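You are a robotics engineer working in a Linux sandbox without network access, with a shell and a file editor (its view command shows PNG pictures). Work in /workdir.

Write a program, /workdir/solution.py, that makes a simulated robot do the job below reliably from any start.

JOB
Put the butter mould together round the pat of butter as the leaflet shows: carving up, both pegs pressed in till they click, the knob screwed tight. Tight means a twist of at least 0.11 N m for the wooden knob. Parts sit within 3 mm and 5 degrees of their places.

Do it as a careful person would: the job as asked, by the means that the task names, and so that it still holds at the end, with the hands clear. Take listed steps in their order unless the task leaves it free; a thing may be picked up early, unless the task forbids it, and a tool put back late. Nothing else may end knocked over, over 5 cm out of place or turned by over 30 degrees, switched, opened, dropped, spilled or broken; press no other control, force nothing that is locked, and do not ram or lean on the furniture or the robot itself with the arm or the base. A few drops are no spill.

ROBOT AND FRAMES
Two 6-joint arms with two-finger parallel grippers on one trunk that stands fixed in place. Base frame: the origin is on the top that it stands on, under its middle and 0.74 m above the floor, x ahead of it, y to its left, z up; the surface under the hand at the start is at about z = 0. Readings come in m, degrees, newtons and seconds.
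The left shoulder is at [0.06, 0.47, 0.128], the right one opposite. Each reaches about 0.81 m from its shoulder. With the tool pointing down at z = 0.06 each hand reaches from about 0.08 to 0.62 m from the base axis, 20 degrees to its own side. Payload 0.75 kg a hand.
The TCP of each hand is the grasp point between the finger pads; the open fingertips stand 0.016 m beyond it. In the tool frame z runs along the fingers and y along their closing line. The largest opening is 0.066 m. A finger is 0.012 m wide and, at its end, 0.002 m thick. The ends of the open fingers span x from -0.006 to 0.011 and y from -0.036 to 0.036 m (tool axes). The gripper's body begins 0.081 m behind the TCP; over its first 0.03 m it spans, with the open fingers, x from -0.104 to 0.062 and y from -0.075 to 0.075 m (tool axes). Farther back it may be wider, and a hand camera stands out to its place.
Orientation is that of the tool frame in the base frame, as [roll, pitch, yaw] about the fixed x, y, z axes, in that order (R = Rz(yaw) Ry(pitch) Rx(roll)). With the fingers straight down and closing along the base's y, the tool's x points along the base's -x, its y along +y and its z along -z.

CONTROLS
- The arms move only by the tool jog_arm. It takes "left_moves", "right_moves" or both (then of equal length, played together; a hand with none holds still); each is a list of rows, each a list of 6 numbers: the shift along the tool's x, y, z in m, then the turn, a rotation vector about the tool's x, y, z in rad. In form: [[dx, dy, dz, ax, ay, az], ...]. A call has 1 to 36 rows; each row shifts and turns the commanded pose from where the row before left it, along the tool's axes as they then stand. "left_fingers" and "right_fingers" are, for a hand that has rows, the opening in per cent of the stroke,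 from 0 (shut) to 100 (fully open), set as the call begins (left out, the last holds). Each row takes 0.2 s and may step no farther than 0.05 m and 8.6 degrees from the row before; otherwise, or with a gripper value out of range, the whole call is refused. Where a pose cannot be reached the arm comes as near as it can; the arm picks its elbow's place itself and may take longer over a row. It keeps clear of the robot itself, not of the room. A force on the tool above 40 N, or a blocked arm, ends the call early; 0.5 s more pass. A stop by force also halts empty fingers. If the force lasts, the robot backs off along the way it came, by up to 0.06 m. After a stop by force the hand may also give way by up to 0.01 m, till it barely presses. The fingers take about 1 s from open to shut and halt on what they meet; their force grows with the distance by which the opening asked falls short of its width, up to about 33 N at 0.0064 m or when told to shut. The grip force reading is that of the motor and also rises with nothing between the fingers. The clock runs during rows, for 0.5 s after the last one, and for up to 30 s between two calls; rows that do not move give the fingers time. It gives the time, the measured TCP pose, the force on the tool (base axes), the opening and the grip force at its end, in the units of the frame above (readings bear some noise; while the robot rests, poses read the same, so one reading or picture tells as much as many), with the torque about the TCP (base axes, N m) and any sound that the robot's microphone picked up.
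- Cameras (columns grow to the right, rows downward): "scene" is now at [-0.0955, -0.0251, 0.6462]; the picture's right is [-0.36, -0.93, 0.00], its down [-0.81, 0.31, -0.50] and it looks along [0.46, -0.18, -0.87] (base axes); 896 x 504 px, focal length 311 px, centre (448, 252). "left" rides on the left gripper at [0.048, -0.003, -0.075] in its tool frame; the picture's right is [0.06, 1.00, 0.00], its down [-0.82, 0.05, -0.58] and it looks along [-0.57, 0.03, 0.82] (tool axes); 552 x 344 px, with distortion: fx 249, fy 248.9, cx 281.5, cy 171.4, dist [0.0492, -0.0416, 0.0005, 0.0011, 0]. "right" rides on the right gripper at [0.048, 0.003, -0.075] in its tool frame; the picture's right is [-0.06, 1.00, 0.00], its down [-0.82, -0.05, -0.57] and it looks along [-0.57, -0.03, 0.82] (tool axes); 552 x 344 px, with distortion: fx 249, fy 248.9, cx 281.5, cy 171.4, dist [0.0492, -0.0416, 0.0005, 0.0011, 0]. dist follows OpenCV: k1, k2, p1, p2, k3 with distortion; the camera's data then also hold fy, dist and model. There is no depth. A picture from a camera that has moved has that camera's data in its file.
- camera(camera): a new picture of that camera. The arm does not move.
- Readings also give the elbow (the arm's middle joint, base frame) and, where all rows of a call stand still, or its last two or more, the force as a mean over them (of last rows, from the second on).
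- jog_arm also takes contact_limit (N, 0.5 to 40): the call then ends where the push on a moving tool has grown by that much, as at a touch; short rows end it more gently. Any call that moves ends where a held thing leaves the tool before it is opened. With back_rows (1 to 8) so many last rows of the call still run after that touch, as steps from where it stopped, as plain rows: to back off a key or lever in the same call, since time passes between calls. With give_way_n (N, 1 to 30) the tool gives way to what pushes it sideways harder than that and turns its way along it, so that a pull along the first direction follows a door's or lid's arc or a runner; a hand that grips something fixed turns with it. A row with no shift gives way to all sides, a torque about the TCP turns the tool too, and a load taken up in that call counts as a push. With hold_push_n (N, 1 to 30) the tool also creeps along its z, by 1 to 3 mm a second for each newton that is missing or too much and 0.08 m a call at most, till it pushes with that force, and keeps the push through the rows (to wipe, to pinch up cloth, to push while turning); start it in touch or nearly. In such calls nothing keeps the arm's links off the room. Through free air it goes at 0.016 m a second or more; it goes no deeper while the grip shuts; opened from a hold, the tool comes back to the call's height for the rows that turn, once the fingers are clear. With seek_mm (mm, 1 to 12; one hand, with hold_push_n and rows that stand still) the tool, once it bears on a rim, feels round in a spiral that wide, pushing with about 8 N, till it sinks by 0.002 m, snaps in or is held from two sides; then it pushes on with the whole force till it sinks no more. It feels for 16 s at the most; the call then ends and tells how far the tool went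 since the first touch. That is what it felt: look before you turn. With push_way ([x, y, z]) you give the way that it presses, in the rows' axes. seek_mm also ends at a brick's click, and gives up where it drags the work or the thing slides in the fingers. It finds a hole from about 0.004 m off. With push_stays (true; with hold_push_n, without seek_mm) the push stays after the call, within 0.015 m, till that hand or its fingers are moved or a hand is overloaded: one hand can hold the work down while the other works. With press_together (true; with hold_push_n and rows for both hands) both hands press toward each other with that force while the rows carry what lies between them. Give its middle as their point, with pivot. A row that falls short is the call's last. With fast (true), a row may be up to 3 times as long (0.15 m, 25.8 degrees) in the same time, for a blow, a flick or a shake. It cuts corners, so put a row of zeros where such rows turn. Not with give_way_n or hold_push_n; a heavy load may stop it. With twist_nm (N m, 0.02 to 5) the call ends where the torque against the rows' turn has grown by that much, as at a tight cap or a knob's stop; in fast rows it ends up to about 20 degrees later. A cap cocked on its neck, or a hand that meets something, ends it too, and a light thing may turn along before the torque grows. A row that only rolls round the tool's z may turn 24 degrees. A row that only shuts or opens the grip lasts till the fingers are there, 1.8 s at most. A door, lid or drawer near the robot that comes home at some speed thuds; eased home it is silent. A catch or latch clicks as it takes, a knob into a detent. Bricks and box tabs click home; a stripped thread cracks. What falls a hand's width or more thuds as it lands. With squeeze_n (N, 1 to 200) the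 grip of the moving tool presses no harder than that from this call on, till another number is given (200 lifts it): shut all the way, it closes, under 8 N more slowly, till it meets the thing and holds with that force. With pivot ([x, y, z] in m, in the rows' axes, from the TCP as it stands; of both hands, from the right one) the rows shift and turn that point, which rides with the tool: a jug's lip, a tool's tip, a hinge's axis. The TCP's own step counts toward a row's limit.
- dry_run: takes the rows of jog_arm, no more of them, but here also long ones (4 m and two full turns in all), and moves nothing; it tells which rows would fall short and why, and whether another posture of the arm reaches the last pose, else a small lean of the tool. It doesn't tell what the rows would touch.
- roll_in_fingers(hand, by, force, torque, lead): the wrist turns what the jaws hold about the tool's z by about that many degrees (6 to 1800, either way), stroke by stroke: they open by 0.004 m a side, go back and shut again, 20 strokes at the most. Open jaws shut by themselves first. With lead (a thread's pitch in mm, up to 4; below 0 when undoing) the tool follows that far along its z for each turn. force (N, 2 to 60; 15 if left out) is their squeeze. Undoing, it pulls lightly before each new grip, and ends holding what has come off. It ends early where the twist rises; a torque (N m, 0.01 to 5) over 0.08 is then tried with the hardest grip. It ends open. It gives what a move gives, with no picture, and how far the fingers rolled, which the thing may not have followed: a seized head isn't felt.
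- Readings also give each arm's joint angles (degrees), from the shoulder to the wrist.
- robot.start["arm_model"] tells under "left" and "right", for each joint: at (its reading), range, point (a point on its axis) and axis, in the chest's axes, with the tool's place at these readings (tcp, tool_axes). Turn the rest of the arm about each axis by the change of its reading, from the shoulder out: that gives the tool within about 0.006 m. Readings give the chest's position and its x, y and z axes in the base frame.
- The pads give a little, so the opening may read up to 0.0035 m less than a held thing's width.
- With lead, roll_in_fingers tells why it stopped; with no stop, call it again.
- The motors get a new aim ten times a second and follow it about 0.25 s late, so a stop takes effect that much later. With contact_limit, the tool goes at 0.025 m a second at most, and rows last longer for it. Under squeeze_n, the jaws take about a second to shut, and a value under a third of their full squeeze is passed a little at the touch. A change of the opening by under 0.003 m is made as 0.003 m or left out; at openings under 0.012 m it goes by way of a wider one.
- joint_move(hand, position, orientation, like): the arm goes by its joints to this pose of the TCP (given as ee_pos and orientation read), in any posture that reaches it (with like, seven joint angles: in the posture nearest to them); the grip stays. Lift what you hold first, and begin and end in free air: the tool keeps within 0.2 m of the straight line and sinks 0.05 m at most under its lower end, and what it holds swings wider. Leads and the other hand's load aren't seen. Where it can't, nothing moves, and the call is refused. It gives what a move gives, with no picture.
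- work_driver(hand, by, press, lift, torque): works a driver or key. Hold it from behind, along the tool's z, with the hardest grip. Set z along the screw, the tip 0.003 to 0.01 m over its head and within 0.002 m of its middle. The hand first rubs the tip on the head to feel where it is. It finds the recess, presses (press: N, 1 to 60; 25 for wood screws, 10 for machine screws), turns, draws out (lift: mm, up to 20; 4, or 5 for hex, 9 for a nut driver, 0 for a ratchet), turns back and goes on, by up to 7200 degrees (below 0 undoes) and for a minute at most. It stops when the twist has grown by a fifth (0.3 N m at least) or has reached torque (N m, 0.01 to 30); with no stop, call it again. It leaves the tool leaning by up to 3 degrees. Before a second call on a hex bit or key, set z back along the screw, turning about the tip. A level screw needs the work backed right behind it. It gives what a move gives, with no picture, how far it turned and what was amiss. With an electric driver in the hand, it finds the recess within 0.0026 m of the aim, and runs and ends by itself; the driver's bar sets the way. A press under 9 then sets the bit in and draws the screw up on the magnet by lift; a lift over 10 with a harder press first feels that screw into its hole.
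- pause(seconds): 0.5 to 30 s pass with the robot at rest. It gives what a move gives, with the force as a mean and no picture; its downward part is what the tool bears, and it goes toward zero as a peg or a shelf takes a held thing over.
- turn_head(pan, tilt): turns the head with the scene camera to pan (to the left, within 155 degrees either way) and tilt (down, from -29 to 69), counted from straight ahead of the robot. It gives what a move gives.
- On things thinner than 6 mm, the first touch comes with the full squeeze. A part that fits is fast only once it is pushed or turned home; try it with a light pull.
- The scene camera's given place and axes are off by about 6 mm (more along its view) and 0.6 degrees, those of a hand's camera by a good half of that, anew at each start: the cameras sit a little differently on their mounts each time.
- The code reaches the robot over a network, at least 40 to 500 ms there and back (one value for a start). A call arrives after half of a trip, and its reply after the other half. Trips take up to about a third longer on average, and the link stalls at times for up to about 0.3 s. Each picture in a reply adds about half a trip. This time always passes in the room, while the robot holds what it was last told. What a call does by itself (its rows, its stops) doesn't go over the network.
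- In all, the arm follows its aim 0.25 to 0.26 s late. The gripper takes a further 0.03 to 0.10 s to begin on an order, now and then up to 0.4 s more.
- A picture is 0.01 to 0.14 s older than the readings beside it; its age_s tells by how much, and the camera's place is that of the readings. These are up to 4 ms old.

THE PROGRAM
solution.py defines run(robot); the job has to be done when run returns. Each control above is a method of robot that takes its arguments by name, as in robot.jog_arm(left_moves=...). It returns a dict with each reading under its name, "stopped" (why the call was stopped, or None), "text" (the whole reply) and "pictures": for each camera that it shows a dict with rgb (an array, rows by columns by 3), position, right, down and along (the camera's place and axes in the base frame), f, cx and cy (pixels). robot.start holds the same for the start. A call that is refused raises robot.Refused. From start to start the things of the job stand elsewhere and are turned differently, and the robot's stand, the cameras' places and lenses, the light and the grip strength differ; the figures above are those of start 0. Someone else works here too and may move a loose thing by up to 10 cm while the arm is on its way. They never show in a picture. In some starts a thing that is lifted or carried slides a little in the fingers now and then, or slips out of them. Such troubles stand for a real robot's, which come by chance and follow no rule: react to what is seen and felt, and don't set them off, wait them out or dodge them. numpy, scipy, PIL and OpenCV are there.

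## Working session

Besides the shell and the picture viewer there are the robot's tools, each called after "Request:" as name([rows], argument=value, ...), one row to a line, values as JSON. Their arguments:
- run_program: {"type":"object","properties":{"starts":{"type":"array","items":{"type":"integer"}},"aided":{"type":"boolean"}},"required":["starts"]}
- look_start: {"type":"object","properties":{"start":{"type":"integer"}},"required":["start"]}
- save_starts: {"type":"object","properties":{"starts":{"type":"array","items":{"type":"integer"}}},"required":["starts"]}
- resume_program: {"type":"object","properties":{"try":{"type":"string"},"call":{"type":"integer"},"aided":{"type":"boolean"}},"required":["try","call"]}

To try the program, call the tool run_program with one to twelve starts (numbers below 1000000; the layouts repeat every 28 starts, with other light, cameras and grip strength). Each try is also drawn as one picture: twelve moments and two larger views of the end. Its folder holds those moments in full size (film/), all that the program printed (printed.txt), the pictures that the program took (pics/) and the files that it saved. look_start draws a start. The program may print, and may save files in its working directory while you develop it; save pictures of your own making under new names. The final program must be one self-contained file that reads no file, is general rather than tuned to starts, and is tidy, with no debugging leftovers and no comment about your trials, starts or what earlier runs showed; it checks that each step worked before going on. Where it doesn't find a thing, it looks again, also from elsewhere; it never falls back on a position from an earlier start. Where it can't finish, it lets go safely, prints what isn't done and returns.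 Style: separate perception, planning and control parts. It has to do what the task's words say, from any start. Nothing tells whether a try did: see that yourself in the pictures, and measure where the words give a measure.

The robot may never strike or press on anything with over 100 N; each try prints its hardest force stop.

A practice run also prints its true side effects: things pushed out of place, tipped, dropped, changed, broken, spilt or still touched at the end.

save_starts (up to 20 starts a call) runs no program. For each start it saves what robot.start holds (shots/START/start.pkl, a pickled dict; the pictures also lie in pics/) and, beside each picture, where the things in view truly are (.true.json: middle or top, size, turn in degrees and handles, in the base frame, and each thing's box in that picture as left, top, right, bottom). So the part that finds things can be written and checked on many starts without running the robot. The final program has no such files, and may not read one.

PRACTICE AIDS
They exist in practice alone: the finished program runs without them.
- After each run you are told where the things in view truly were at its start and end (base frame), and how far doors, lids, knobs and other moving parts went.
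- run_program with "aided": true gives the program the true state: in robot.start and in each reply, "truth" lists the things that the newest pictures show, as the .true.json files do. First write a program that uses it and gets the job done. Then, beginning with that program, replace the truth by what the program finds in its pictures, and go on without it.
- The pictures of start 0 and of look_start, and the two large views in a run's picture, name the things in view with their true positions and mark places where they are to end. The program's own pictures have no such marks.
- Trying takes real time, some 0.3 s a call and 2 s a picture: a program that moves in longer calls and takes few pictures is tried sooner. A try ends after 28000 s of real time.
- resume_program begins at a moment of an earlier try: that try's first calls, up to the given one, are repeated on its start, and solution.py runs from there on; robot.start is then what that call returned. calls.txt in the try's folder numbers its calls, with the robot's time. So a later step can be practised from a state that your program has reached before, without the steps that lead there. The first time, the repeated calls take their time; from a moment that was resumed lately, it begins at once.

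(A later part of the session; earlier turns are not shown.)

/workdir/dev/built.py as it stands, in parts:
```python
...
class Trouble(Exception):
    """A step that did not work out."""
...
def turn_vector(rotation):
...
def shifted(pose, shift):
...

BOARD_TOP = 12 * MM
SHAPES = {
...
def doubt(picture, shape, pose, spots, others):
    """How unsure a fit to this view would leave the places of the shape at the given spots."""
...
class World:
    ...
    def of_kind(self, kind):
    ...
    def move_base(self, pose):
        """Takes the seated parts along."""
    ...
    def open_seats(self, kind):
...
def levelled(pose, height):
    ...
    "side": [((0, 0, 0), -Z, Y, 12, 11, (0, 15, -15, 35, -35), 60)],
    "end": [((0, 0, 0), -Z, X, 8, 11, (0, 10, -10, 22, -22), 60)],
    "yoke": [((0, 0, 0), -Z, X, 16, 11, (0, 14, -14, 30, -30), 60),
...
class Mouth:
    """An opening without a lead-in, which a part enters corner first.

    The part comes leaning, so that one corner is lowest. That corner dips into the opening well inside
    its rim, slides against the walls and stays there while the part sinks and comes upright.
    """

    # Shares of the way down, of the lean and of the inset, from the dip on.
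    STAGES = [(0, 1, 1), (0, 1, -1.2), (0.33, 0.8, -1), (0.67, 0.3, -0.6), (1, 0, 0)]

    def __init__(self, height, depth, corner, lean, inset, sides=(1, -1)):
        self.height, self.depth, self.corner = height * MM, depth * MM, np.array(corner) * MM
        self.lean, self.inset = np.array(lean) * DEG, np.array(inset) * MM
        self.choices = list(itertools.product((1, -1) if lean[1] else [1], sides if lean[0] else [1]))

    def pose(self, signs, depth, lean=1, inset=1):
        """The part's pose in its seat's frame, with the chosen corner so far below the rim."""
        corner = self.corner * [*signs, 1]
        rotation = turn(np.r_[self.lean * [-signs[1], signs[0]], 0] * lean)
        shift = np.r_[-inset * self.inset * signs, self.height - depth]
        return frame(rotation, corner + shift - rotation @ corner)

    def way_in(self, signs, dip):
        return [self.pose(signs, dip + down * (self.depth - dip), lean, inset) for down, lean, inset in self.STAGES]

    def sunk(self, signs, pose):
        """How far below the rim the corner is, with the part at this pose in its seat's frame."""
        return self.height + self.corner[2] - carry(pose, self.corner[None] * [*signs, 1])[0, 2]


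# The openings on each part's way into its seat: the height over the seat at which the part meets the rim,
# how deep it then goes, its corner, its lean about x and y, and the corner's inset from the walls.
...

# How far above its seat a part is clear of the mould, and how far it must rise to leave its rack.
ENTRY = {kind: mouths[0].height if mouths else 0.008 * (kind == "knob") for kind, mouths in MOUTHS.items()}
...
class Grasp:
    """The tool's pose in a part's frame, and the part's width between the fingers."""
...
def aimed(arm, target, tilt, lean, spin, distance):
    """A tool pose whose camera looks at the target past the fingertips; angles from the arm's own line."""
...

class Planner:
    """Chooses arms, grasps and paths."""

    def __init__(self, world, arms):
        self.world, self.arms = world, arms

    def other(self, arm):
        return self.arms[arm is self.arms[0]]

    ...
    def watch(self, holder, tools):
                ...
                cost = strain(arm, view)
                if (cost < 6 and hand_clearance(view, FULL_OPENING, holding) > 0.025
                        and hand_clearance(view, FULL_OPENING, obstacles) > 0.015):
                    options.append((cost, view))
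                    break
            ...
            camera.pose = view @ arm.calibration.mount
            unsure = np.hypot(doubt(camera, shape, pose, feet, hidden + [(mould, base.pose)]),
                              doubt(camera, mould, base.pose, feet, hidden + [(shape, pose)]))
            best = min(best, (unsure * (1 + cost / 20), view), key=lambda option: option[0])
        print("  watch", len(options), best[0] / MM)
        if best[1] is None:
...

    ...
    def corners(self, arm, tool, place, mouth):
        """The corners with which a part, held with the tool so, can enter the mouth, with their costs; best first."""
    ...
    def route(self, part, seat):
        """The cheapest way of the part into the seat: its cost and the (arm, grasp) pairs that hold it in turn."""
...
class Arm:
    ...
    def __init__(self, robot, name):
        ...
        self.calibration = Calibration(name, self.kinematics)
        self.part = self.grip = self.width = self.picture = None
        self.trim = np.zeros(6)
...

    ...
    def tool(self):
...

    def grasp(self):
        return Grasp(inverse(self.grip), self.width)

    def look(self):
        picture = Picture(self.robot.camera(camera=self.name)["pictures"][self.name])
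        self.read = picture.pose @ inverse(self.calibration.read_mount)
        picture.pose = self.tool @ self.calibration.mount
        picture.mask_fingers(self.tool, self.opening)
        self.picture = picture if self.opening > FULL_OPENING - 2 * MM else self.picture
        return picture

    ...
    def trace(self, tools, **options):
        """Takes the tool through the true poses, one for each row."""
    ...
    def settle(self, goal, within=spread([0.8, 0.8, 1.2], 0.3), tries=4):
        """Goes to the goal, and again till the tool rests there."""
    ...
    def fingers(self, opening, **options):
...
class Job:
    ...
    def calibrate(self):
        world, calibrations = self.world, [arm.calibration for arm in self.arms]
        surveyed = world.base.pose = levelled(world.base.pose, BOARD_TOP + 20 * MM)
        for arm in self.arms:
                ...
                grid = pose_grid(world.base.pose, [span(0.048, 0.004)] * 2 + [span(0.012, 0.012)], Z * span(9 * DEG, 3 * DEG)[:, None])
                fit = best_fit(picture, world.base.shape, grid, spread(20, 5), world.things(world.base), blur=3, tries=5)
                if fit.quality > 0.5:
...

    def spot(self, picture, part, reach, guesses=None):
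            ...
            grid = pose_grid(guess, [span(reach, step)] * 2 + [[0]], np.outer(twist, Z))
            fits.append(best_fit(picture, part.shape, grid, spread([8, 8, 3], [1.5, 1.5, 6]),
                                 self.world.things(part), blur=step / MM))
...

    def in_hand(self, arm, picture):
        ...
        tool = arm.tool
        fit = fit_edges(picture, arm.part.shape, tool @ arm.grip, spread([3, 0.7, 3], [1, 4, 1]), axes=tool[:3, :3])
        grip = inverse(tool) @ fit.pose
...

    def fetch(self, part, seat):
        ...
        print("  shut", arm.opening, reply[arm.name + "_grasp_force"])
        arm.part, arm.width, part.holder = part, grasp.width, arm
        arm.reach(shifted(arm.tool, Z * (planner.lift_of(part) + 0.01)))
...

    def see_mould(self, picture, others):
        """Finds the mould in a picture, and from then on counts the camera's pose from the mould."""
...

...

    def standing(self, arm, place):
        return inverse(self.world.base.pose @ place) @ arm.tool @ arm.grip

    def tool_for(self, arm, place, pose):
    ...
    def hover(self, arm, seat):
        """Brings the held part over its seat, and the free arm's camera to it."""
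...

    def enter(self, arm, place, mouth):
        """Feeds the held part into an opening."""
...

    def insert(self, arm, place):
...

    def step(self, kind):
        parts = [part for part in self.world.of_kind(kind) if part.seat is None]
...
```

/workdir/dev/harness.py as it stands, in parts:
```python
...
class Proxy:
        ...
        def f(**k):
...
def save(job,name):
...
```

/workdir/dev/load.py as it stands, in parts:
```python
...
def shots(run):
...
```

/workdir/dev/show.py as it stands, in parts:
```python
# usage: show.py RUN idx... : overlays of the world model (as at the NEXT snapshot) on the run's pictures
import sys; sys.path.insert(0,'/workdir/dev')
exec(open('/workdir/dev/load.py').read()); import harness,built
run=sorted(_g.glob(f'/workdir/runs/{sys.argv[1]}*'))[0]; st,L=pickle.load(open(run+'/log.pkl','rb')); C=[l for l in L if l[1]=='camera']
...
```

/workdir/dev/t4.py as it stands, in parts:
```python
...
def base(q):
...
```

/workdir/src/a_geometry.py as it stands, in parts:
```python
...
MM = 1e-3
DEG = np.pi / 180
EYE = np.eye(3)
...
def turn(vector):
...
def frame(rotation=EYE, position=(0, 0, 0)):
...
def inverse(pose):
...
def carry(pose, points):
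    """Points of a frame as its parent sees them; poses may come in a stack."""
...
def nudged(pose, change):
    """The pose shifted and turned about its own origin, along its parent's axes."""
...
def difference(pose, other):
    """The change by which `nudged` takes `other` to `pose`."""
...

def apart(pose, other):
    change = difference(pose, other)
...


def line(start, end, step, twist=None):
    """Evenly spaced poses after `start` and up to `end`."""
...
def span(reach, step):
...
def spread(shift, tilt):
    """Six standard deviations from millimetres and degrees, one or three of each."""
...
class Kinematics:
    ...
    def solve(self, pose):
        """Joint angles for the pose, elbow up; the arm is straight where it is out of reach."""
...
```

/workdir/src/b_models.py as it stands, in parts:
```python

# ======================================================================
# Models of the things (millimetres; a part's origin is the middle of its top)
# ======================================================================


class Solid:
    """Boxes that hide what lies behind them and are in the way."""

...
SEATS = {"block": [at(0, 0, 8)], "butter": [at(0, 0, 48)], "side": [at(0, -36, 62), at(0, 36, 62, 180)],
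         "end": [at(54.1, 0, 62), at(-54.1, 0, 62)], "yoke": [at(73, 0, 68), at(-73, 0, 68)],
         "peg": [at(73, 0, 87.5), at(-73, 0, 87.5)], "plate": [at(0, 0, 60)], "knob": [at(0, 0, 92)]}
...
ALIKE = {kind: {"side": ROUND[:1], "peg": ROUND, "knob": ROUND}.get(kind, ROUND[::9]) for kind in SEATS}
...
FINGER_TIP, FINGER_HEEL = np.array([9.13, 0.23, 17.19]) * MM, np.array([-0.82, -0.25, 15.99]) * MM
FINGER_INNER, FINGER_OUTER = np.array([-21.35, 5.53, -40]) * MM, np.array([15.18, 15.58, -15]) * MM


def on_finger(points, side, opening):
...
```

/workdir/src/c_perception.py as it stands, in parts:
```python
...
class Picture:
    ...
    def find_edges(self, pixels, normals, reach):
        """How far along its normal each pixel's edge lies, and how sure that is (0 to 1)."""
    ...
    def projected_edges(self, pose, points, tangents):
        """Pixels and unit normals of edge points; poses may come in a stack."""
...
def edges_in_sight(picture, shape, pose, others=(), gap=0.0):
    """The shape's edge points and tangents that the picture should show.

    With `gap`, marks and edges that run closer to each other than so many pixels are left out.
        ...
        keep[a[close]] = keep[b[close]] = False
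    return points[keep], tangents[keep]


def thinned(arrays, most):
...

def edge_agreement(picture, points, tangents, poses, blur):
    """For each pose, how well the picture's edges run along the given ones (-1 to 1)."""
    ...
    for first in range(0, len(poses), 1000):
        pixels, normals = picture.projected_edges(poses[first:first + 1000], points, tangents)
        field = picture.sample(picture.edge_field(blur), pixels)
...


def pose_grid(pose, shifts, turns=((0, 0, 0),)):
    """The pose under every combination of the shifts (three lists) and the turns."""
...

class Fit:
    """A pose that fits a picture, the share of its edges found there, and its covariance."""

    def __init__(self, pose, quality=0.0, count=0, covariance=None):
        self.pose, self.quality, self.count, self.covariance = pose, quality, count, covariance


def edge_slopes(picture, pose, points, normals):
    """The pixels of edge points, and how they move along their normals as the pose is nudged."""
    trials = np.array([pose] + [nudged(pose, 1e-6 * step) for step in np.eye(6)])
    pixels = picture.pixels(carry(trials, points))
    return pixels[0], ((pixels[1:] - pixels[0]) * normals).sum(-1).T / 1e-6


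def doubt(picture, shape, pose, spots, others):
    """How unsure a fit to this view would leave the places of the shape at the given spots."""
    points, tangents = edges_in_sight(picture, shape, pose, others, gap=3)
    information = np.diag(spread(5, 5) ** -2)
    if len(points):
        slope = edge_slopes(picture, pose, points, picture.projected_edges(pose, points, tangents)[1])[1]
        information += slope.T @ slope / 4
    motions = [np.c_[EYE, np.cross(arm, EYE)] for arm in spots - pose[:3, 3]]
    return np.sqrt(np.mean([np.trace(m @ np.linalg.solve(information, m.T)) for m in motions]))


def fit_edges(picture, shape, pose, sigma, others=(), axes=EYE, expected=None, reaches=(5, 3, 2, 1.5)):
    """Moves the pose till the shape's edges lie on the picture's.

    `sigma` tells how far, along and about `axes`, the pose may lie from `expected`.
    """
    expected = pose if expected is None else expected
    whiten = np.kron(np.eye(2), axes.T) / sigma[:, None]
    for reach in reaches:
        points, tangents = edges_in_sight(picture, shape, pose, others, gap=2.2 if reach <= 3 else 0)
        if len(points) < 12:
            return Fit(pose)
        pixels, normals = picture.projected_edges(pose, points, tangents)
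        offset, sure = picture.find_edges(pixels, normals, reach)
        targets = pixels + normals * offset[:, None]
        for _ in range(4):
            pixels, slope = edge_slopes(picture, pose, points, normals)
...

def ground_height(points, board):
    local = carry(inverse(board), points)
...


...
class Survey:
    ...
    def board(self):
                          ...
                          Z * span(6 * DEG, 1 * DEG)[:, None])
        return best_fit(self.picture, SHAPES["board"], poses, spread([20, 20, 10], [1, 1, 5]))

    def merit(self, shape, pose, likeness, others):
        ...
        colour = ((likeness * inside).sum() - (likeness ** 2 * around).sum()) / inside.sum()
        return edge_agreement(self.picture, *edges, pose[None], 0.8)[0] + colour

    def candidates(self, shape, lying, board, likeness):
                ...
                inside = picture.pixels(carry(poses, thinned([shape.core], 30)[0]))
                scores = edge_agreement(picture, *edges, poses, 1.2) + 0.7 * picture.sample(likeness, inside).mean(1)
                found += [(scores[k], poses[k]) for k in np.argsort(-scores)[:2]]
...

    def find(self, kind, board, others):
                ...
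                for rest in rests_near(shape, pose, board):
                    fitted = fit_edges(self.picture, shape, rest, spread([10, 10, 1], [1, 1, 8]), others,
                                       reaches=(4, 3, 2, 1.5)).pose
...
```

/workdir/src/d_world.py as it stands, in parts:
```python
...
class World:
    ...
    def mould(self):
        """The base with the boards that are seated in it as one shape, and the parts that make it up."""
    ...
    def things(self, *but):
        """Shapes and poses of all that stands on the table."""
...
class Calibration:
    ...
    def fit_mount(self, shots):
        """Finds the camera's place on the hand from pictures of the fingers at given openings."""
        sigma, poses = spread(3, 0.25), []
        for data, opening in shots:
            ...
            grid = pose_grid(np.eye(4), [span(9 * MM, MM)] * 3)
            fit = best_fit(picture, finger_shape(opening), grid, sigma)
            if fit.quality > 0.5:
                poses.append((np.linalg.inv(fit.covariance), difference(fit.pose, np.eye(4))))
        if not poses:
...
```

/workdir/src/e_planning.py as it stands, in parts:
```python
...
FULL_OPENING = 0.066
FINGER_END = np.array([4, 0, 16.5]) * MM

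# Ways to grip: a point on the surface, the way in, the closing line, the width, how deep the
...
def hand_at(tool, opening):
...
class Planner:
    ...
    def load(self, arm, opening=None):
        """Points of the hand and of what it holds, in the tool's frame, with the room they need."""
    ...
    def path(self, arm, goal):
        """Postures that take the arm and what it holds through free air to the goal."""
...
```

Request:
resume_program(try="025_start28", call=146)

```text
start 28: the program ran to its end; ended at 622 s after 133 calls; force stops 0; side effects: none; picture: runs/026_start28/film.png
truly, at the start (base frame, m): butter mould base middle [0.315, -0.06, 0.022], turned -90.0 degrees; carved print block middle [0.235, 0.264, 0.018], turned 169.0 degrees; butter pat middle [0.385, 0.116, 0.034], turned 1.0 degrees; grooved side board middle [0.423, -0.295, 0.052], turned -90.0 degrees; grooved side board middle [0.487, -0.295, 0.052], turned -90.0 degrees; end board middle [0.295, -0.221, 0.043], turned -90.0 degrees; end board middle [0.295, -0.269, 0.043], turned -90.0 degrees; clamp yoke middle [0.19, -0.256, 0.023], turned 128.0 degrees; clamp yoke middle [0.272, -0.431, 0.029], turned 172.0 degrees; press plate middle [0.48, 0.14, 0.022], turned -90.0 degrees; locking peg middle [0.465, -0.032, 0.06], turned -90.0 degrees; locking peg middle [0.465, -0.088, 0.06], turned -90.0 degrees; wooden knob middle [0.401, 0.306, 0.028], turned -9.0 degrees; work board middle [0.38, -0.06, 0.024], turned -90.0 degrees; butter mould leaflet middle [0.645, 0.21, 0.133], turned -90.0 degrees
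truly, at the end (base frame, m): butter mould base middle [0.315, -0.059, 0.022], turned -90.0 degrees; carved print block middle [0.316, -0.06, 0.034], turned -90.0 degrees; butter pat middle [0.316, -0.064, 0.059], turned -90.0 degrees; grooved side board middle [0.279, -0.059, 0.058], turned -90.0 degrees; grooved side board middle [0.351, -0.059, 0.058], turned 90.0 degrees; end board middle [0.315, -0.005, 0.063], turned -90.0 degrees; end board middle [0.315, -0.114, 0.11], turned -90.0 degrees; clamp yoke middle [0.19, -0.256, 0.023], turned 128.0 degrees; clamp yoke middle [0.272, -0.431, 0.029], turned 172.0 degrees; press plate middle [0.48, 0.14, 0.022], turned -90.0 degrees; locking peg middle [0.465, -0.032, 0.06], turned -90.0 degrees; locking peg middle [0.465, -0.088, 0.06], turned -90.0 degrees; wooden knob middle [0.401, 0.306, 0.028], turned -9.0 degrees; work board middle [0.38, -0.06, 0.024], turned -90.0 degrees
[ck held24 call 168 t=402 real 28 robot 25]
24 2 sunk 3.3 [-0.05 -0.05  0.02  0.29 -0.29 -0.23]
24 4 sunk 4.8 [ 0.41  0.54 -0.25  0.13  0.28 -0.03]
24 6 sunk 3.3 [-0.12  0.08  0.85  0.29 -0.24 -0.05]
24 9 sunk 14.1 [ 2.7   1.03 -1.99 -0.51  0.8   0.35]
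  mould 0.78 836 [-0.02  0.02  1.53 -0.01  0.1   0.02]
  held 0.9 182 [-0.41 -0.72 -0.11 -0.4   0.53  0.11]
   settle [-0.11  1.36  2.01  0.08 -0.12  0.08]
   settle [ 0.32  1.17  2.14  0.19 -0.02  0.19]
   settle [ 0.79  0.46  1.58 -0.03 -0.11 -0.32]
   sunk 6.0 of 6.0
   sunk 14.1 of 14.0
  mould 0.78 845 [ 0.3  -0.5   1.2  -0.23 -0.57 -0.11]
  held 0.81 129 [-1.4  -0.11  0.87 -0.5   0.54  0.17]
   stands [ 1.68  2.69 46.99 -0.34  0.42  0.06]
  mould 0.78 767 [-0.02 -0.26  1.16 -0.3  -0.08  0.  ]
  seated 0.92 69 [ 1.47  1.94 -1.45  0.78  5.38  0.  ]
[ck held11 call 235 t=536 real 119 robot 107]
11 2 sunk 0.3 [-0.85 -0.5  -0.33 -0.38 -0.04  0.04]
11 4 sunk 0.6 [ 0.23  0.24  0.54  0.39 -0.72  0.05]
11 6 sunk 1.7 [ 0.93  0.36 -0.19  0.23 -3.9  -0.01]
11 9 sunk 4.8 [ 2.   -0.17 -0.46  0.44 -9.75  0.07]
  mould 0.75 687 [ 0.01  0.01 -0.07  0.08  0.17  0.01]
  held 0.92 195 [ 0.56 -0.82 -0.54 -0.36  0.31 -0.2 ]
   settle [-0.38 -0.99 -1.11 -0.43  0.13  0.15]
   settle [ 0.62  0.76 -0.73  0.18 -0.03  0.18]
   sunk 3.8 of 6.0
   sunk 12.9 of 14.0
  mould 0.75 664 [ 0.38 -0.52 -0.13 -0.18 -0.25 -0.42]
  held 0.92 158 [-2.35 -0.64  1.35 -0.08  0.14 -0.22]
   stands [ 2.38  2.43 47.41 -0.03 -0.07  0.51]
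  mould 0.77 662 [ 0.05  0.58 -0.16 -0.12  0.06  0.06]
  seated 0.44 73 [ 0.92 -1.54 -7.1   0.8   0.24 -0.71]
[ck end call 279 t=621 real 180 robot 161]
```

```bash
cd /workdir; SC=1.4 python dev/raw.py 026 | cut -c1-900; SC=1.4 python dev/raw.py 026 168 235 207 209 >/dev/null 2>&1 || echo fail
```

```text
{150: 'r', 152: 'r', 156: 'r', 160: 'r', 163: 'r', 167: 'l', 168: 'r', 170: 'l', 175: 'l', 177: 'l', 184: 'l', 186: 'l', 191: 'l', 193: 'l', 199: 'l', 202: 'l', 208: 'l', 209: 'r', 211: 'r', 215: 'l', 219: 'r', 221: 'r', 226: 'r', 228: 'r', 231: 'r', 234: 'l', 235: 'r', 237: 'l', 243: 'l', 245: 'l', 250: 'l', 252: 'l', 258: 'l', 260: 'l', 264: 'l', 267: 'l', 272: 'l', 273: 'r', 275: 'r', 279: 'l'}
fail
```

```bash
cd /workdir; SC=1.4 python dev/raw.py 026 168 235 209 211 >/dev/null
```

```text
(no output)
```

View /tmp/a.png

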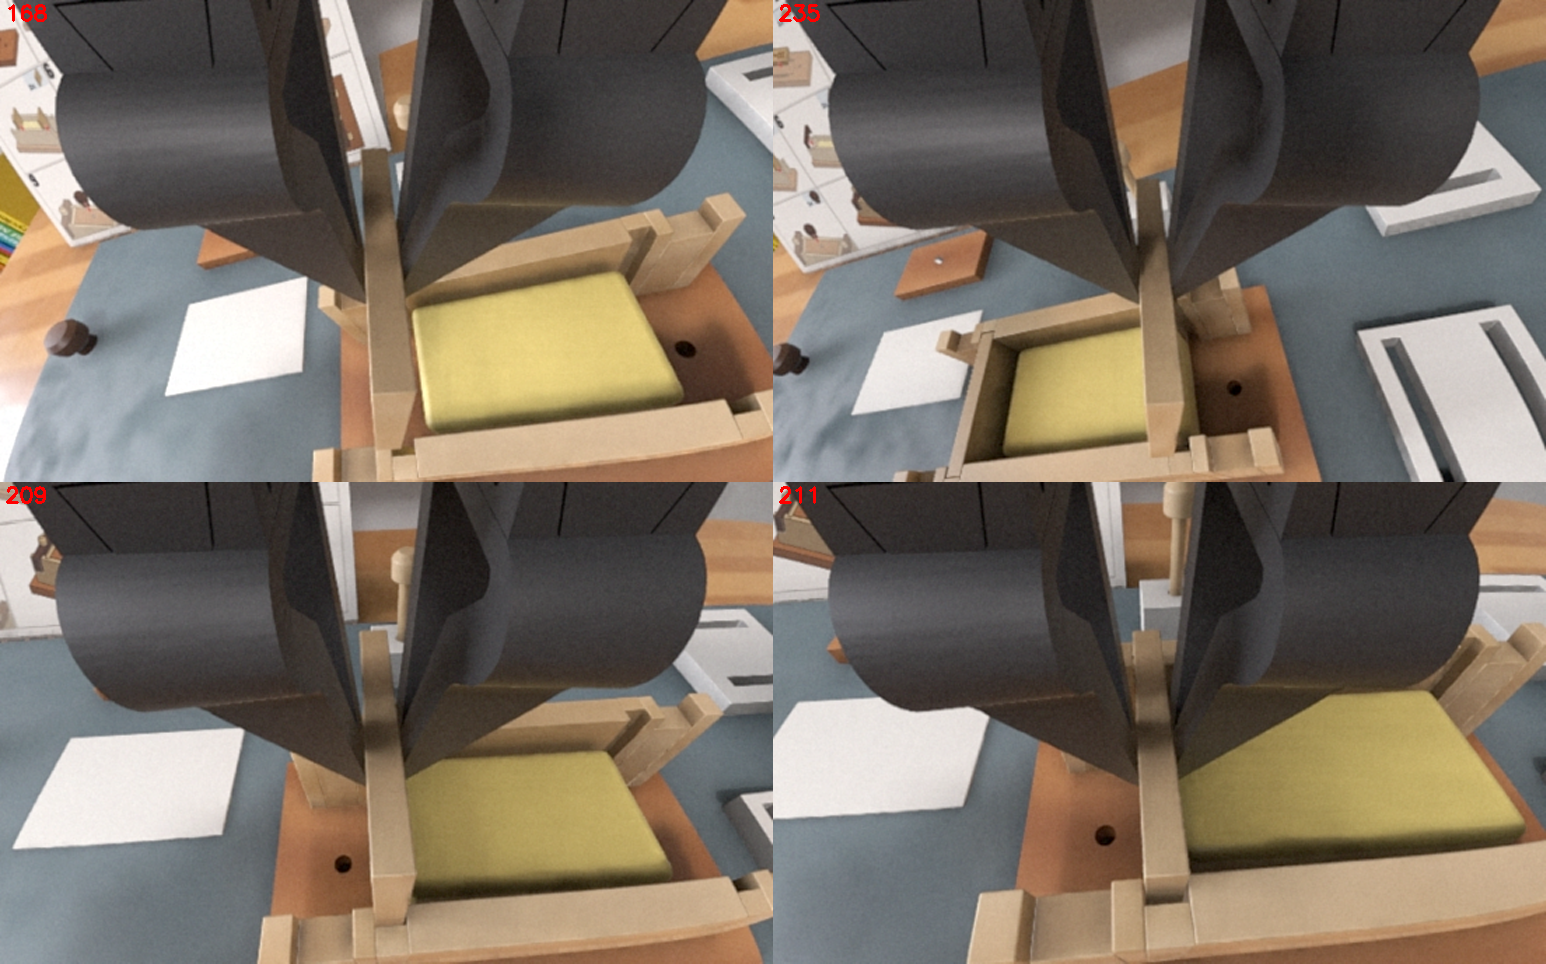

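```bash
cd /workdir; python - <<'E'
p='/workdir/src/a_geometry.py'; s=open(p).read()
s=s.replace('''def apart(pose, other):''','''def lever(arm):
    """Turns a change of a pose into the change of a pose that is fixed to it, so far off."""
    return np.block([[EYE, np.cross(arm, EYE)], [0 * EYE, EYE]])


def apart(pose, other):''')
open(p,'w').write(s)
p='/workdir/src/c_perception.py'; s=open(p).read()
s=s.replace('''    """The shape's edge points and tangents that the picture should show.
''','''    """The shape's edge points, tangents and edge numbers that the picture should show.
''').replace("    return points[keep], tangents[keep]\n","    return points[keep], tangents[keep], edge[keep]\n")
s=s.replace('''def edge_agreement(picture, points, tangents, poses, blur):''','''def edge_agreement(picture, edges, poses, blur):''').replace("poses[first:first + 1000], points, tangents)","poses[first:first + 1000], *edges[:2])")
s=s.replace("edge_agreement(self.picture, *edges, pose[None], 0.8)","edge_agreement(self.picture, edges, pose[None], 0.8)").replace("edge_agreement(picture, *edges, poses, 1.2)","edge_agreement(picture, edges, poses, 1.2)")
a=s.index('class Fit:'); b=s.index('def ground_height')
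s=s[:a]+'''class Fit:
    """A pose that fits a picture, the share of its edges found there, and what they tell of the pose."""

    def __init__(self, pose, quality=0.0, count=0, information=np.zeros((6, 6))):
        self.pose, self.quality, self.count, self.information = pose, quality, count, information


def edge_slopes(picture, pose, points, normals):
    """The pixels of edge points, and how they move along their normals as the pose is nudged."""
    trials = np.array([pose] + [nudged(pose, 1e-6 * step) for step in np.eye(6)])
    pixels = picture.pixels(carry(trials, points))
    return pixels[0], ((pixels[1:] - pixels[0]) * normals).sum(-1).T / 1e-6


def weighed(slope, weight, edge):
    """The slopes times their weights, given that each edge as a whole may be seen a little off its place."""
    members = (edge == np.unique(edge)[:, None]) * weight
    shared = members @ slope / (members.sum(1) + EDGE_BIAS ** -2)[:, None]
    return slope * weight[:, None] - members.T @ shared


def telling(picture, shape, pose, others):
    """The information that a fit to this view would give."""
    points, tangents, edge = edges_in_sight(picture, shape, pose, others, gap=3)
    if len(points) < 12:
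        return np.zeros((6, 6))
    slope = edge_slopes(picture, pose, points, picture.projected_edges(pose, points, tangents)[1])[1]
    return slope.T @ weighed(slope, np.ones(len(edge)), edge)


def weights(sigma, axes=EYE):
    """The information in standard deviations along and about the given axes."""
    whiten = np.kron(np.eye(2), axes.T) / sigma[:, None]
    return whiten.T @ whiten


def fit_edges(picture, shape, pose, prior, others=(), reaches=(5, 3, 2, 1.5)):
    """Moves the pose till the shape's edges lie on the picture's; `prior` is the information that holds it back."""
    expected = pose
    for reach in reaches:
        points, tangents, edge = edges_in_sight(picture, shape, pose, others, gap=2.2 if reach <= 3 else 0)
        if len(points) < 12:
            return Fit(pose)
        pixels, normals = picture.projected_edges(pose, points, tangents)
        offset, sure = picture.find_edges(pixels, normals, reach)
        targets = pixels + normals * offset[:, None]
        for _ in range(4):
            pixels, slope = edge_slopes(picture, pose, points, normals)
            miss = ((pixels - targets) * normals).sum(1)
            pull = weighed(slope, sure / (1 + (miss / (0.2 * reach)) ** 2) / (0.4 * reach) ** 2, edge).T
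            change = np.linalg.solve(pull @ slope + prior, pull @ miss + prior @ difference(pose, expected))
            pose = nudged(pose, -change)
    return Fit(pose, np.mean(sure * np.exp(-0.5 * (miss / 0.6) ** 2)), len(points), pull @ slope)


def best_fit(picture, shape, poses, prior, others=(), blur=1.5, tries=3):
    """Fits the shape, beginning from the most promising of the poses."""
    edges = thinned(edges_in_sight(picture, shape, poses[len(poses) // 2], others), 160)
    best = Fit(poses[len(poses) // 2])
    if len(edges[0]) < 12:
        return best
    scores = edge_agreement(picture, edges, poses, blur)
    probes = picture.pixels(carry(poses, thinned(edges, 5)[0]))
    for _ in range(tries):
        top = np.argmax(scores)
        fit = fit_edges(picture, shape, poses[top], prior, others)
        best = max(best, fit, key=lambda f: f.quality * min(1, 1.3 * f.count / len(edges[0])))
        scores[np.linalg.norm(probes - probes[top], axis=-1).mean(1) < 3 * blur] = -1
        if best.quality > 0.88 or scores.max() < 0:
            break
    return best


def grip_prior(tool, pose, sigma):
    """The information on a held part's pose, from standard deviations at the pads and along the tool's axes."""
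    at_pads = lever(carry(tool, PADS[None])[0] - pose[:3, 3])
    return at_pads.T @ weights(sigma, tool[:3, :3]) @ at_pads


def fit_held(picture, shape, tool, grip, slack, others):
    """Fits a part that may have slid by `slack` between the fingers, and swung about their closing line."""
    step = max(slack / 6, MM)
    shifts = pose_grid(np.eye(4), [span(slack, step), span(2 * MM, 2 * MM), span(slack, step)],
                       np.outer(span(slack / MM * 1.5 * DEG, step / MM * DEG), Y))
    pads = frame(position=PADS)
    return best_fit(picture, shape, tool @ pads @ shifts @ inverse(pads) @ grip,
                    grip_prior(tool, tool @ grip, spread([4, 2, 4], [1, 5, 1])), others, max(1.2, step / MM), 4)


def fuse(poses, priors, views):
    """The poses of some things that best suit their priors and their fits in the pictures of several cameras.

    A view holds a fit for each thing, and how far its camera's pose may be off, as seen at the first thing.
    """
    blocks = np.eye(6 * (len(poses) + len(views))).reshape(-1, 6, 6 * (len(poses) + len(views)))
    rows = [(block, np.zeros(6), prior) for block, prior in zip(blocks, priors + [weights(s) for _, s in views])]
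    steady = len(rows)
    for (fits, _), camera in zip(views, blocks[len(poses):]):
        for fit, pose, block in zip(fits, poses, blocks):
            if fit.quality > 0.5:
                rows.append((block + lever(pose[:3, 3] - poses[0][:3, 3]) @ camera, difference(fit.pose, pose),
                             fit.information))
    trust = np.ones(len(rows))
    for _ in range(8):
        change = np.linalg.solve(sum(t * a.T @ w @ a for t, (a, _, w) in zip(trust, rows)),
                                 sum(t * a.T @ w @ b for t, (a, b, w) in zip(trust, rows)))
        trust[steady:] = [1 / (1 + (a @ change - b) @ w @ (a @ change - b) / 30) for a, b, w in rows[steady:]]
    print("    fuse", trust[steady:], blocks[-1] @ change / spread(1, 1))
    return [nudged(pose, block @ change) for pose, block in zip(poses, blocks)]


'''+s[b:]
s=s.replace('''# ======================================================================


class Picture:''','''# ======================================================================

# How many pixels a whole edge may be seen off its true place.
EDGE_BIAS = 0.25


class Picture:''')
s=s.replace('poses, spread([20, 20, 10], [1, 1, 5]))','poses, weights(spread([20, 20, 10], [1, 1, 5])))').replace('rest, spread([10, 10, 1], [1, 1, 8]), others,','rest, weights(spread([10, 10, 1], [1, 1, 8])), others,')
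open(p,'w').write(s)
p='/workdir/src/b_models.py'; s=open(p).read()
s=s.replace('''FINGER_INNER, FINGER_OUTER = np.array([-21.35, 5.53, -40]) * MM, np.array([15.18, 15.58, -15]) * MM
''','''FINGER_INNER, FINGER_OUTER = np.array([-21.35, 5.53, -40]) * MM, np.array([15.18, 15.58, -15]) * MM
FINGER_END, PADS = np.array([4, 0, 16.5]) * MM, np.array([4, 0, 11.5]) * MM
''')
open(p,'w').write(s)
p='/workdir/src/e_planning.py'; s=open(p).read()
s=s.replace("FINGER_END = np.array([4, 0, 16.5]) * MM\n","")
open(p,'w').write(s)
p='/workdir/src/d_world.py'; s=open(p).read()
s=s.replace("sigma, poses = spread(3, 0.25), []","prior, poses = weights(spread(3, 0.25)), []").replace("grid, sigma)","grid, prior)").replace("np.linalg.inv(fit.covariance)","fit.information + prior")
open(p,'w').write(s)
E
cat > dev/k3.py <<'E'
import sys; sys.path.insert(0,'/workdir/dev')
exec(open('/workdir/dev/load.py').read())
import harness,built
sh=shots('026'); ims=[]
def centred(grip,axis):
    R=grip[:3,:3]; c=R@axis; c*=np.sign(c[1]); Q=turn(np.cross(c,Y))
    g=frame(position=PADS)@frame(Q)@frame(position=-PADS)@grip; g[1,3]=0; return g
for EDGE_BIAS in (1e-3,.25,.5):
  print('bias',EDGE_BIAS)
  for nw,nh in ((167,168),(208,209),(234,235),(272,273)):
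    ph,a,job=sh[nh]; pw=sh[nw][0]; w=job.world; base=w.base; mould,mem=w.mould(); part=a.part; tool=a.tool; grip=centred(a.grip,X)
    place=min([s@k for s in SEATS['end'] for k in ALIKE['end']],key=lambda s:np.dot(apart(base.pose@s,tool@grip),[1,.1]))
    views=[]
    for p,sg in ((ph,spread(.01,.01)),(pw,spread(2,.4))):
        hand=[hand_at(tool,a.opening)] if p is pw else []
        grid=pose_grid(base.pose,[span(0.008,0.002)]*2+[[0]],np.outer(span(2*DEG,DEG),Z))
        fm=best_fit(p,mould,grid,weights(spread([5,5,3],[1,1,2])),w.things(*mem)+hand+[(part.shape,tool@grip)],2)
        fp=fit_held(p,part.shape,tool,grip,4*MM,w.things()+hand)
        views.append(([fm,fp],sg)); print('  ',round(fm.quality,2),fm.count,round(fp.quality,2),fp.count,difference(inverse(fm.pose@place)@fp.pose,np.eye(4))/S,'grip',difference(inverse(tool)@fp.pose,grip)/S)
    M,P=fuse([base.pose,tool@grip],[weights(spread([5,5,2],[.4,.4,2])),grip_prior(tool,tool@grip,spread([3,.5,3],[.7,4,.7]))],views)
    print(nw,'fused',difference(inverse(M@place)@P,np.eye(4))/S,'grip',difference(inverse(tool)@P,grip)/S,'M',difference(M,base.pose)/S)
E
python dev/k3.py
```

```text
bias 0.001
   0.77 370 0.83 76 [20.76  3.98 79.36 -3.54 17.87 -0.32] grip [4.89 0.05 1.51 0.58 1.04 0.36]
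   0.77 889 0.95 151 [21.83  5.66 77.69 -2.08 17.51  0.72] grip [-0.48 -2.11  0.6   0.37  0.29 -0.71]
    fuse [0.9  0.91 0.94 0.67] [2.39 0.12 1.72 0.67 0.4  0.02]
167 fused [21.    3.74 79.72 -3.37 18.28 -0.24] grip [4.96 0.06 1.26 0.24 0.98 0.31] M [-2.4  -0.07 -0.12 -0.71 -0.25  0.01]
   0.77 394 0.82 65 [ 0.63  1.59 48.77  1.39  0.7  -0.53] grip [ 5.49  0.13  0.48 -0.07 -2.84  0.14]
   0.77 843 0.81 133 [ 1.58  2.5  47.16 -0.32  0.4   0.03] grip [ 0.69 -2.01 -0.22 -0.32 -0.64 -0.35]
    fuse [0.91 0.63 0.88 0.47] [ 2.86 -0.16  1.95  0.57  0.39  0.01]
208 fused [ 0.6   1.18 49.07  0.26  0.07 -0.45] grip [ 5.85  0.16  0.02  0.54 -1.68  0.04] M [-2.87  0.21 -0.7  -0.75 -1.02  0.04]
   0.68 665 0.78 75 [18.87  0.05 79.97 -3.36 18.21  0.38] grip [3.31 0.07 2.31 0.79 0.38 0.45]
   0.76 768 0.89 191 [20.11  1.19 80.91 -2.96 18.27  1.15] grip [-0.38 -2.56  1.09 -0.03  0.39 -0.22]
    fuse [0.95 0.69 0.99 0.64] [ 1.79  0.1   0.5   0.66  0.29 -0.01]
234 fused [19.05 -0.21 81.19 -3.21 18.55  0.45] grip [3.51 0.15 1.19 0.39 0.25 0.39] M [-3.04  0.68 -0.38 -0.66 -0.11  0.51]
   0.75 325 0.9 66 [ 0.37  0.81 46.66 -0.36  0.93 -0.42] grip [ 4.28  0.17  1.46 -0.12  0.45  0.  ]
   0.77 643 0.92 157 [ 2.08  2.09 47.62 -0.03  0.02  0.67] grip [ 0.82 -3.26  0.07  0.31 -0.28 -0.51]
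    fuse [0.94 0.52 0.97 0.69] [ 3.53 -0.72  0.46  0.47 -0.39 -0.47]
272 fused [ 0.18 -0.16 48.37 -0.13 -0.44 -0.31] grip [5.51 0.24 0.06 1.14 0.2  0.1 ] M [-3.17  0.43 -0.75 -0.78  0.05  0.26]
bias 0.25
   0.76 371 0.84 76 [20.69  3.69 79.28 -3.36 18.02 -0.32] grip [4.88 0.03 1.52 0.41 1.03 0.39]
   0.77 891 0.94 150 [21.64  4.97 78.27 -2.36 17.75  0.55] grip [ 0.08 -1.76  0.19  0.16  0.51 -0.45]
    fuse [0.97 0.95 0.98 0.91] [ 2.63  0.07  1.59  0.6   0.24 -0.03]
167 fused [20.92  3.48 79.67 -3.26 18.27 -0.27] grip [4.95 0.04 1.24 0.22 1.02 0.37] M [-2.53 -0.1  -0.06 -0.68 -0.09  0.01]
   0.77 391 0.83 66 [ 0.58  1.82 47.82  1.95  0.75 -0.53] grip [ 5.33  0.11  0.91 -0.15 -3.38  0.11]
   0.77 843 0.8 133 [ 1.24  1.94 47.45 -0.23  0.25 -0.12] grip [ 1.12 -1.74 -0.53 -0.17 -0.65 -0.23]
    fuse [0.94 0.82 0.94 0.72] [ 2.99 -0.25  1.51  0.52  0.39  0.01]
208 fused [ 0.5   1.17 48.88  0.37 -0.09 -0.55] grip [ 5.84  0.17 -0.27  0.66 -1.71  0.11] M [-2.99  0.22 -0.27 -0.7  -0.95  0.07]
   0.67 670 0.77 75 [18.78 -0.32 79.89 -3.13 18.44  0.38] grip [3.32 0.04 2.26 0.53 0.37 0.51]
   0.76 769 0.88 191 [19.71  0.68 80.97 -2.91 18.25  0.93] grip [ 0.16 -2.09  1.15  0.04  0.27  0.02]
    fuse [0.92 0.87 0.99 0.88] [ 2.    0.04  0.45  0.52  0.09 -0.07]
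234 fused [18.82 -0.46 81.02 -3.12 18.45  0.38] grip [3.47 0.09 1.45 0.4  0.32 0.5 ] M [-3.17  0.7  -0.35 -0.57  0.05  0.51]
   0.75 326 0.9 66 [ 0.24  0.57 46.64  0.05  0.77 -0.42] grip [ 4.25  0.18  1.56 -0.07  0.31  0.01]
   0.75 627 0.92 157 [ 1.83  1.65 47.63  0.22 -0.44 -0.01] grip [ 1.29 -2.87 -0.01  0.41 -0.3  -0.34]
    fuse [0.94 0.77 0.97 0.83] [ 2.83 -0.12  1.04  0.62 -0.46 -0.  ]
272 fused [ 0.07 -0.04 48.09 -0.09 -0.6  -0.43] grip [5.05 0.19 0.49 1.14 0.43 0.2 ] M [-3.43  0.57 -0.83 -0.62  0.32  0.28]
bias 0.5
   0.74 373 0.83 76 [20.77  3.44 79.31 -3.21 18.28 -0.3 ] grip [4.89 0.02 1.5  0.19 1.03 0.42]
   0.77 891 0.93 149 [21.56  4.86 78.34 -2.51 17.83  0.45] grip [ 0.23 -1.69  0.08  0.06  0.63 -0.33]
    fuse [1.   0.97 1.   0.96] [ 2.71  0.09  1.55  0.57  0.17 -0.02]
167 fused [20.84  3.35 79.64 -3.23 18.28 -0.27] grip [4.95 0.03 1.2  0.18 1.06 0.4 ] M [-2.62 -0.13 -0.01 -0.65 -0.01 -0.01]
   0.75 390 0.81 66 [ 0.58  1.88 47.37  2.38  0.66 -0.53] grip [ 5.22  0.1   1.25 -0.07 -3.74  0.11]
   0.77 851 0.79 135 [ 0.88  1.46 47.63 -0.1   0.04 -0.22] grip [ 1.58 -1.48 -0.78  0.01 -0.75 -0.16]
    fuse [0.94 0.86 0.98 0.85] [ 3.07 -0.34  1.41  0.47  0.33  0.02]
208 fused [ 0.4   1.11 48.63  0.47 -0.2  -0.56] grip [ 5.8   0.17 -0.19  0.7  -1.71  0.12] M [-3.1   0.25 -0.16 -0.64 -0.84  0.07]
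   0.66 669 0.72 76 [18.68 -0.49 79.69 -3.01 18.56  0.4 ] grip [ 3.3  -0.02  2.36  0.37  0.37  0.53]
   0.72 795 0.87 191 [19.62  0.43 80.94 -2.94 18.26  0.81] grip [ 0.53 -1.78  1.19  0.12  0.21  0.26]
    fuse [0.93 0.92 0.99 0.94] [ 2.11  0.05  0.37  0.37 -0.02 -0.17]
234 fused [18.67 -0.62 80.92 -3.08 18.39  0.39] grip [3.45 0.02 1.55 0.38 0.37 0.52] M [-3.22  0.71 -0.27 -0.49  0.15  0.5 ]
   0.73 324 0.89 67 [ 0.08  1.07 46.23 -0.14  0.61 -0.42] grip [ 3.69  0.16  1.98 -0.04  0.49  0.01]
   0.71 656 0.91 157 [ 1.91  1.73 47.51  0.03 -0.29  0.11] grip [ 1.43 -2.74 -0.    0.35 -0.17 -0.26]
    fuse [0.96 0.97 0.99 0.94] [ 2.68 -0.16  0.87  0.35 -0.28 -0.17]
272 fused [-0.24 -0.64 48.47  0.09 -0.36 -0.4 ] grip [5.85 0.2  0.25 0.72 0.08 0.12] M [-3.24  0.64 -0.66 -0.43  0.15  0.27]
```

```bash
cd /workdir; python - <<'E'
p='/workdir/src/c_perception.py'; s=open(p).read()
s=s.replace("EDGE_BIAS = 0.25","EDGE_BIAS = 0.35")
open(p,'w').write(s)
p='/workdir/src/e_planning.py'; s=open(p).read()
a=s.index('    # Shares of the way down'); b=s.index('    def sunk(')
s=s[:a]+'''    def __init__(self, height, depth, corner, lean, inset, beyond, sides=(1, -1)):
        self.height, self.depth, self.corner = height * MM, depth * MM, np.array(corner) * MM
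        self.lean, self.inset, self.beyond = np.array(lean) * DEG, np.array(inset) * MM, np.array(beyond) * MM
        self.choices = list(itertools.product((1, -1) if lean[1] else [1], sides if lean[0] else [1]))

    def pose(self, signs, depth, lean=1, pressed=None):
        """The part's pose in its seat's frame, with the chosen corner so far below the rim."""
        corner = self.corner * [*signs, 1]
        rotation = turn(self.lean * [-signs[1], signs[0], signs[0] * signs[1]] * lean)
        aside = -self.inset if pressed is None else pressed * self.beyond
        return frame(rotation, corner + np.r_[aside * signs, self.height - depth] - rotation @ corner)

    def way_in(self, signs, dip):
        """The poses that catch the corner in the opening, and those that then take the part down."""
        caught = min(dip + 3 * MM, 0.7 * self.depth)
        return ([self.pose(signs, dip), self.pose(signs, dip, 1, 1), self.pose(signs, caught, 0.8, 0.85)],
                [self.pose(signs, (caught + self.depth) / 2, 0.3, 0.5), self.pose(signs, self.depth, 0, 0)])

'''+s[b:]
a=s.index('# The openings on each'); b=s.index('# How far above its seat')
s=s[:a]+'''# The openings on each part's way into its seat: the height over the seat at which the part meets the rim, how
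# deep it then goes, its corner, its lean, the corner's inset from the walls and how far beyond them it is aimed.
MOUTHS = {
    "block": [Mouth(4, 5.5, (49.5, 29.5, -12), (4, 2.5, 0), (3, 3), (2.5, 2.5))],
    "butter": [],
    "side": [Mouth(10, 11, (30, 4, -72), (18, 3, 1), (3, 3), (3, 3), sides=[-1])],
    "end": [Mouth(62, 14, (4, 34.5, -62), (4, 18, -1.3), (2.5, 2.2), (2.5, 1.5))],
    "yoke": [Mouth(28, 12, (0, 43, -34), (3, 0, 0), (0, -2.5), (0, -2)),
             Mouth(8, 9.5, (8, 0, -14), (0, 10, 0), (2.5, 0), (2.5, 0))],
    "peg": [Mouth(77, 13, (4, 0, -96.5), (0, 20, 0), (2, 0), (2, 0))],
    "plate": [Mouth(14, 5, (49, 29, -12), (4, 2.5, 0), (2.5, 2.5), (1.5, 1.5))],
    "knob": [],
}

'''+s[b:]
s=s.replace('''            unsure = np.hypot(doubt(camera, shape, pose, feet, hidden + [(mould, base.pose)]),
                              doubt(camera, mould, base.pose, feet, hidden + [(shape, pose)]))
''','''            unsure = np.hypot(doubt(telling(camera, shape, pose, hidden + [(mould, base.pose)]), feet - pose[:3, 3]),
                              doubt(telling(camera, mould, base.pose, hidden + [(shape, pose)]), feet - base.pose[:3, 3]))
''')
s=s.replace('''class Planner:''','''def doubt(information, arms):
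    """How unsure a fit with this information leaves the points at the ends of the arms, above all in height."""
    covariance = np.linalg.inv(information + weights(spread([2, 2, 4], 2)))
    return np.sqrt(np.mean([np.diag(lever(arm) @ covariance @ lever(arm).T)[:3] @ [1, 1, 3] for arm in arms]))


class Planner:''')
s=s.replace('"end": [((0, 0, 0), -Z, X, 8, 11,','"end": [((0, 0, 0), -Z, X, 8, 12,')
open(p,'w').write(s)
p='/workdir/src/f_arm.py'; s=open(p).read()
s=s.replace('''    def grasp(self):
        return Grasp(inverse(self.grip), self.width)
''','''    def grasp(self):
        return Grasp(inverse(self.grip), self.taken.width)

    def centred_grip(self):
        """The grip as the pads allow it: the part may have slid along them and swung about their closing line."""
        change = difference(self.taken.tool @ self.grip @ np.eye(4), np.eye(4))
        motion = self.grip @ self.taken.tool
        swing = turn(Y * (turn_vector(motion[:3, :3]) @ Y))
        return frame(swing, (carry(motion, PADS[None])[0]) * [1, 0, 1] - swing @ PADS) @ inverse(self.taken.tool)
''').replace("        change = difference(self.taken.tool @ self.grip @ np.eye(4), np.eye(4))\n","").replace("self.part = self.grip = self.width = self.picture = None","self.part = self.grip = self.taken = self.picture = None")
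open(p,'w').write(s)
p='/workdir/src/g_job.py'; s=open(p).read()
s=s.replace("grid, spread(20, 5), world","grid, weights(spread(20, 5)), world").replace("grid, spread([8, 8, 3], [1.5, 1.5, 6]),","grid, weights(spread([8, 8, 3], [1.5, 1.5, 6])),")
s=s.replace("fit = fit_edges(picture, arm.part.shape, tool @ arm.grip, spread([3, 0.7, 3], [1, 4, 1]), axes=tool[:3, :3])","fit = fit_held(picture, arm.part.shape, tool, arm.centred_grip(), 3 * MM, self.world.things())")
s=s.replace("arm.part, arm.width, part.holder = part, grasp.width, arm","arm.part, arm.taken, part.holder = part, Grasp(inverse(part.pose) @ tool, grasp.width), arm")
a=s.index('    def see_mould('); b=s.index('    def standing(')
s=s[:a]+'''    def fit_mould(self, picture, others):
        mould, members = self.world.mould()
        grid = pose_grid(self.world.base.pose, [span(0.008, 0.002)] * 2 + [[0]], np.outer(span(2 * DEG, DEG), Z))
        return best_fit(picture, mould, grid, weights(spread([5, 5, 3], [1, 1, 2])), self.world.things(*members) + others, 2)

    def sight(self, arm, place, slack=3 * MM):
        """Lets both hands' cameras see how the held part stands; returns its pose in its seat's frame."""
        world, shape, views = self.world, arm.part.shape, []
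        pictures = [arm.look(), self.planner.other(arm).look()]
        tool, grip = arm.tool, arm.centred_grip()
        for picture, hand, sigma in zip(pictures, ([], [hand_at(tool, arm.opening)]), (spread(0.01, 0.01), spread(3, 0.7))):
            mould = self.fit_mould(picture, hand + [(shape, tool @ grip)])
            held = fit_held(picture, shape, tool, grip, slack + 2 * MM * len(hand), world.things() + hand)
            views.append(([mould, held], sigma))
        print("  fits", *[f"{f.quality:.2f}/{f.count}" for fits, _ in views for f in fits])
        for k, thing in enumerate(("mould", arm.part.kind)):
            if max(fits[k].quality for fits, _ in views) < 0.55:
                raise Trouble(f"the {thing} is not to be seen where it should be")
        priors = [weights(spread([5, 5, 2], [0.7, 0.7, 2])), grip_prior(tool, tool @ grip, spread([4, 0.5, 4], [0.7, 6, 0.7]))]
        base, held = fuse([levelled(world.base.pose, BASE_TOP), tool @ grip], priors, views)
        print("  base", difference(base, world.base.pose) / spread(1, 1), "grip", difference(inverse(tool) @ held, arm.grip) / spread(1, 1))
        world.move_base(base)
        arm.grip = inverse(tool) @ held
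        print("  stands", difference(self.standing(arm, place), np.eye(4)) / spread(1, 1))
        return self.standing(arm, place)

'''+s[b:]
a=s.index('    def enter('); b=s.index('    def step(')
s=s[:a]+'''    def feed(self, arm, place, poses):
        """Takes the held part slowly through poses in its seat's frame."""
        tools = [self.tool_for(arm, place, pose) for pose in poses]
        arm.trace([tool for a, b in zip(tools, tools[1:]) for tool in line(a, b, 1.5 * MM, 1.5 * DEG)])

    def enter(self, arm, place, mouth):
        """Feeds the held part into an opening."""
        signs = self.planner.corners(arm, inverse(arm.grip), place, mouth)[0][1]
        for dip in np.array([2, 2.6, 1.5, 2, 3, 1.2]) * MM:
            arm.reach(self.tool_for(arm, place, mouth.pose(signs, -5 * MM)), 3 * MM)
            self.sight(arm, place)
            start = mouth.pose(signs, -3 * MM)
            arm.settle(self.tool_for(arm, place, start), spread([1.2, 1.2, 1], 0.6), 3)
            for poses in mouth.way_in(signs, dip):
                self.feed(arm, place, [start] + poses)
                start = poses[-1]
                print("   read sunk", round(mouth.sunk(signs, self.standing(arm, place)) / MM, 1))
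                sunk, wanted = mouth.sunk(signs, self.sight(arm, place)), min(mouth.sunk(signs, start), mouth.height)
                print("   sunk", round(sunk / MM, 1), "of", round(wanted / MM, 1))
                if sunk < max(0.45 * wanted, wanted - 4 * MM):
                    break
            else:
                return
            arm.reach(shifted(arm.tool, Z * (sunk + 5 * MM)), 3 * MM)
        raise Trouble(f"the {arm.part.kind} finds no way in")

    def insert(self, arm, place):
        for mouth in MOUTHS[arm.part.kind]:
            self.enter(arm, place, mouth)
        if arm.part.kind in ("end", "butter"):
            arm.reach(self.tool_for(arm, place, frame(position=-Z * 2 * MM)), 3 * MM)
            self.sight(arm, place)

    def let_go(self, arm, place):
        part = arm.part
        arm.trace([arm.tool])
        part.pose = arm.tool @ arm.grip
        arm.fingers(arm.grasp().release)
        part.holder, arm.part = None, None
        arm.reach(shifted(arm.tool, -arm.tool[:3, 2] * 0.035))
        picture, hand = self.planner.other(arm).look(), [hand_at(arm.tool, arm.opening)]
        mould = self.fit_mould(picture, hand)
        picture.pose = self.world.base.pose @ inverse(mould.pose) @ picture.pose
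        grid = pose_grid(self.world.base.pose @ place, [span(3 * MM, 1.5 * MM)] * 2 + [span(6 * MM, 1.5 * MM)])
        fit = best_fit(picture, part.shape, grid, weights(spread(2, 2)), self.world.things(part) + hand)
        print("  seated", round(fit.quality, 2), fit.count, difference(inverse(self.world.base.pose @ place) @ fit.pose, np.eye(4)) / spread(1, 1))
        part.seat, part.pose = place, fit.pose if part.kind == "butter" else self.world.base.pose @ place

'''+s[b:]
s=s.replace("BOARD_TOP + 20 * MM","BASE_TOP")
open(p,'w').write(s)
p='/workdir/src/b_models.py'; s=open(p).read()
s=s.replace("BOARD_TOP = 12 * MM","BOARD_TOP, BASE_TOP = 12 * MM, 32 * MM")
open(p,'w').write(s)
E
cat > dev/exp.py <<'E'
from built import *
import built,harness,time,pickle
from harness import save
from peck import quiet,S
RESUME=('025_start28','s')
def main(job):
    for k,name in (('end','e1'),('end','e2'),('yoke','y1'),('yoke','y2')):
        print('==',k); job.step(k); save(job,name)
    parts=job.world.of_kind('peg')
    part, seat = min(itertools.product(parts, job.world.open_seats('peg')), key=lambda pair: job.planner.route(*pair)[0])
    a=job.fetch(part,seat); save(job,'pegheld'); job.hover(a,seat); save(job,'peghover')
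E
python dev/build.py
```

```text
(no output)
```

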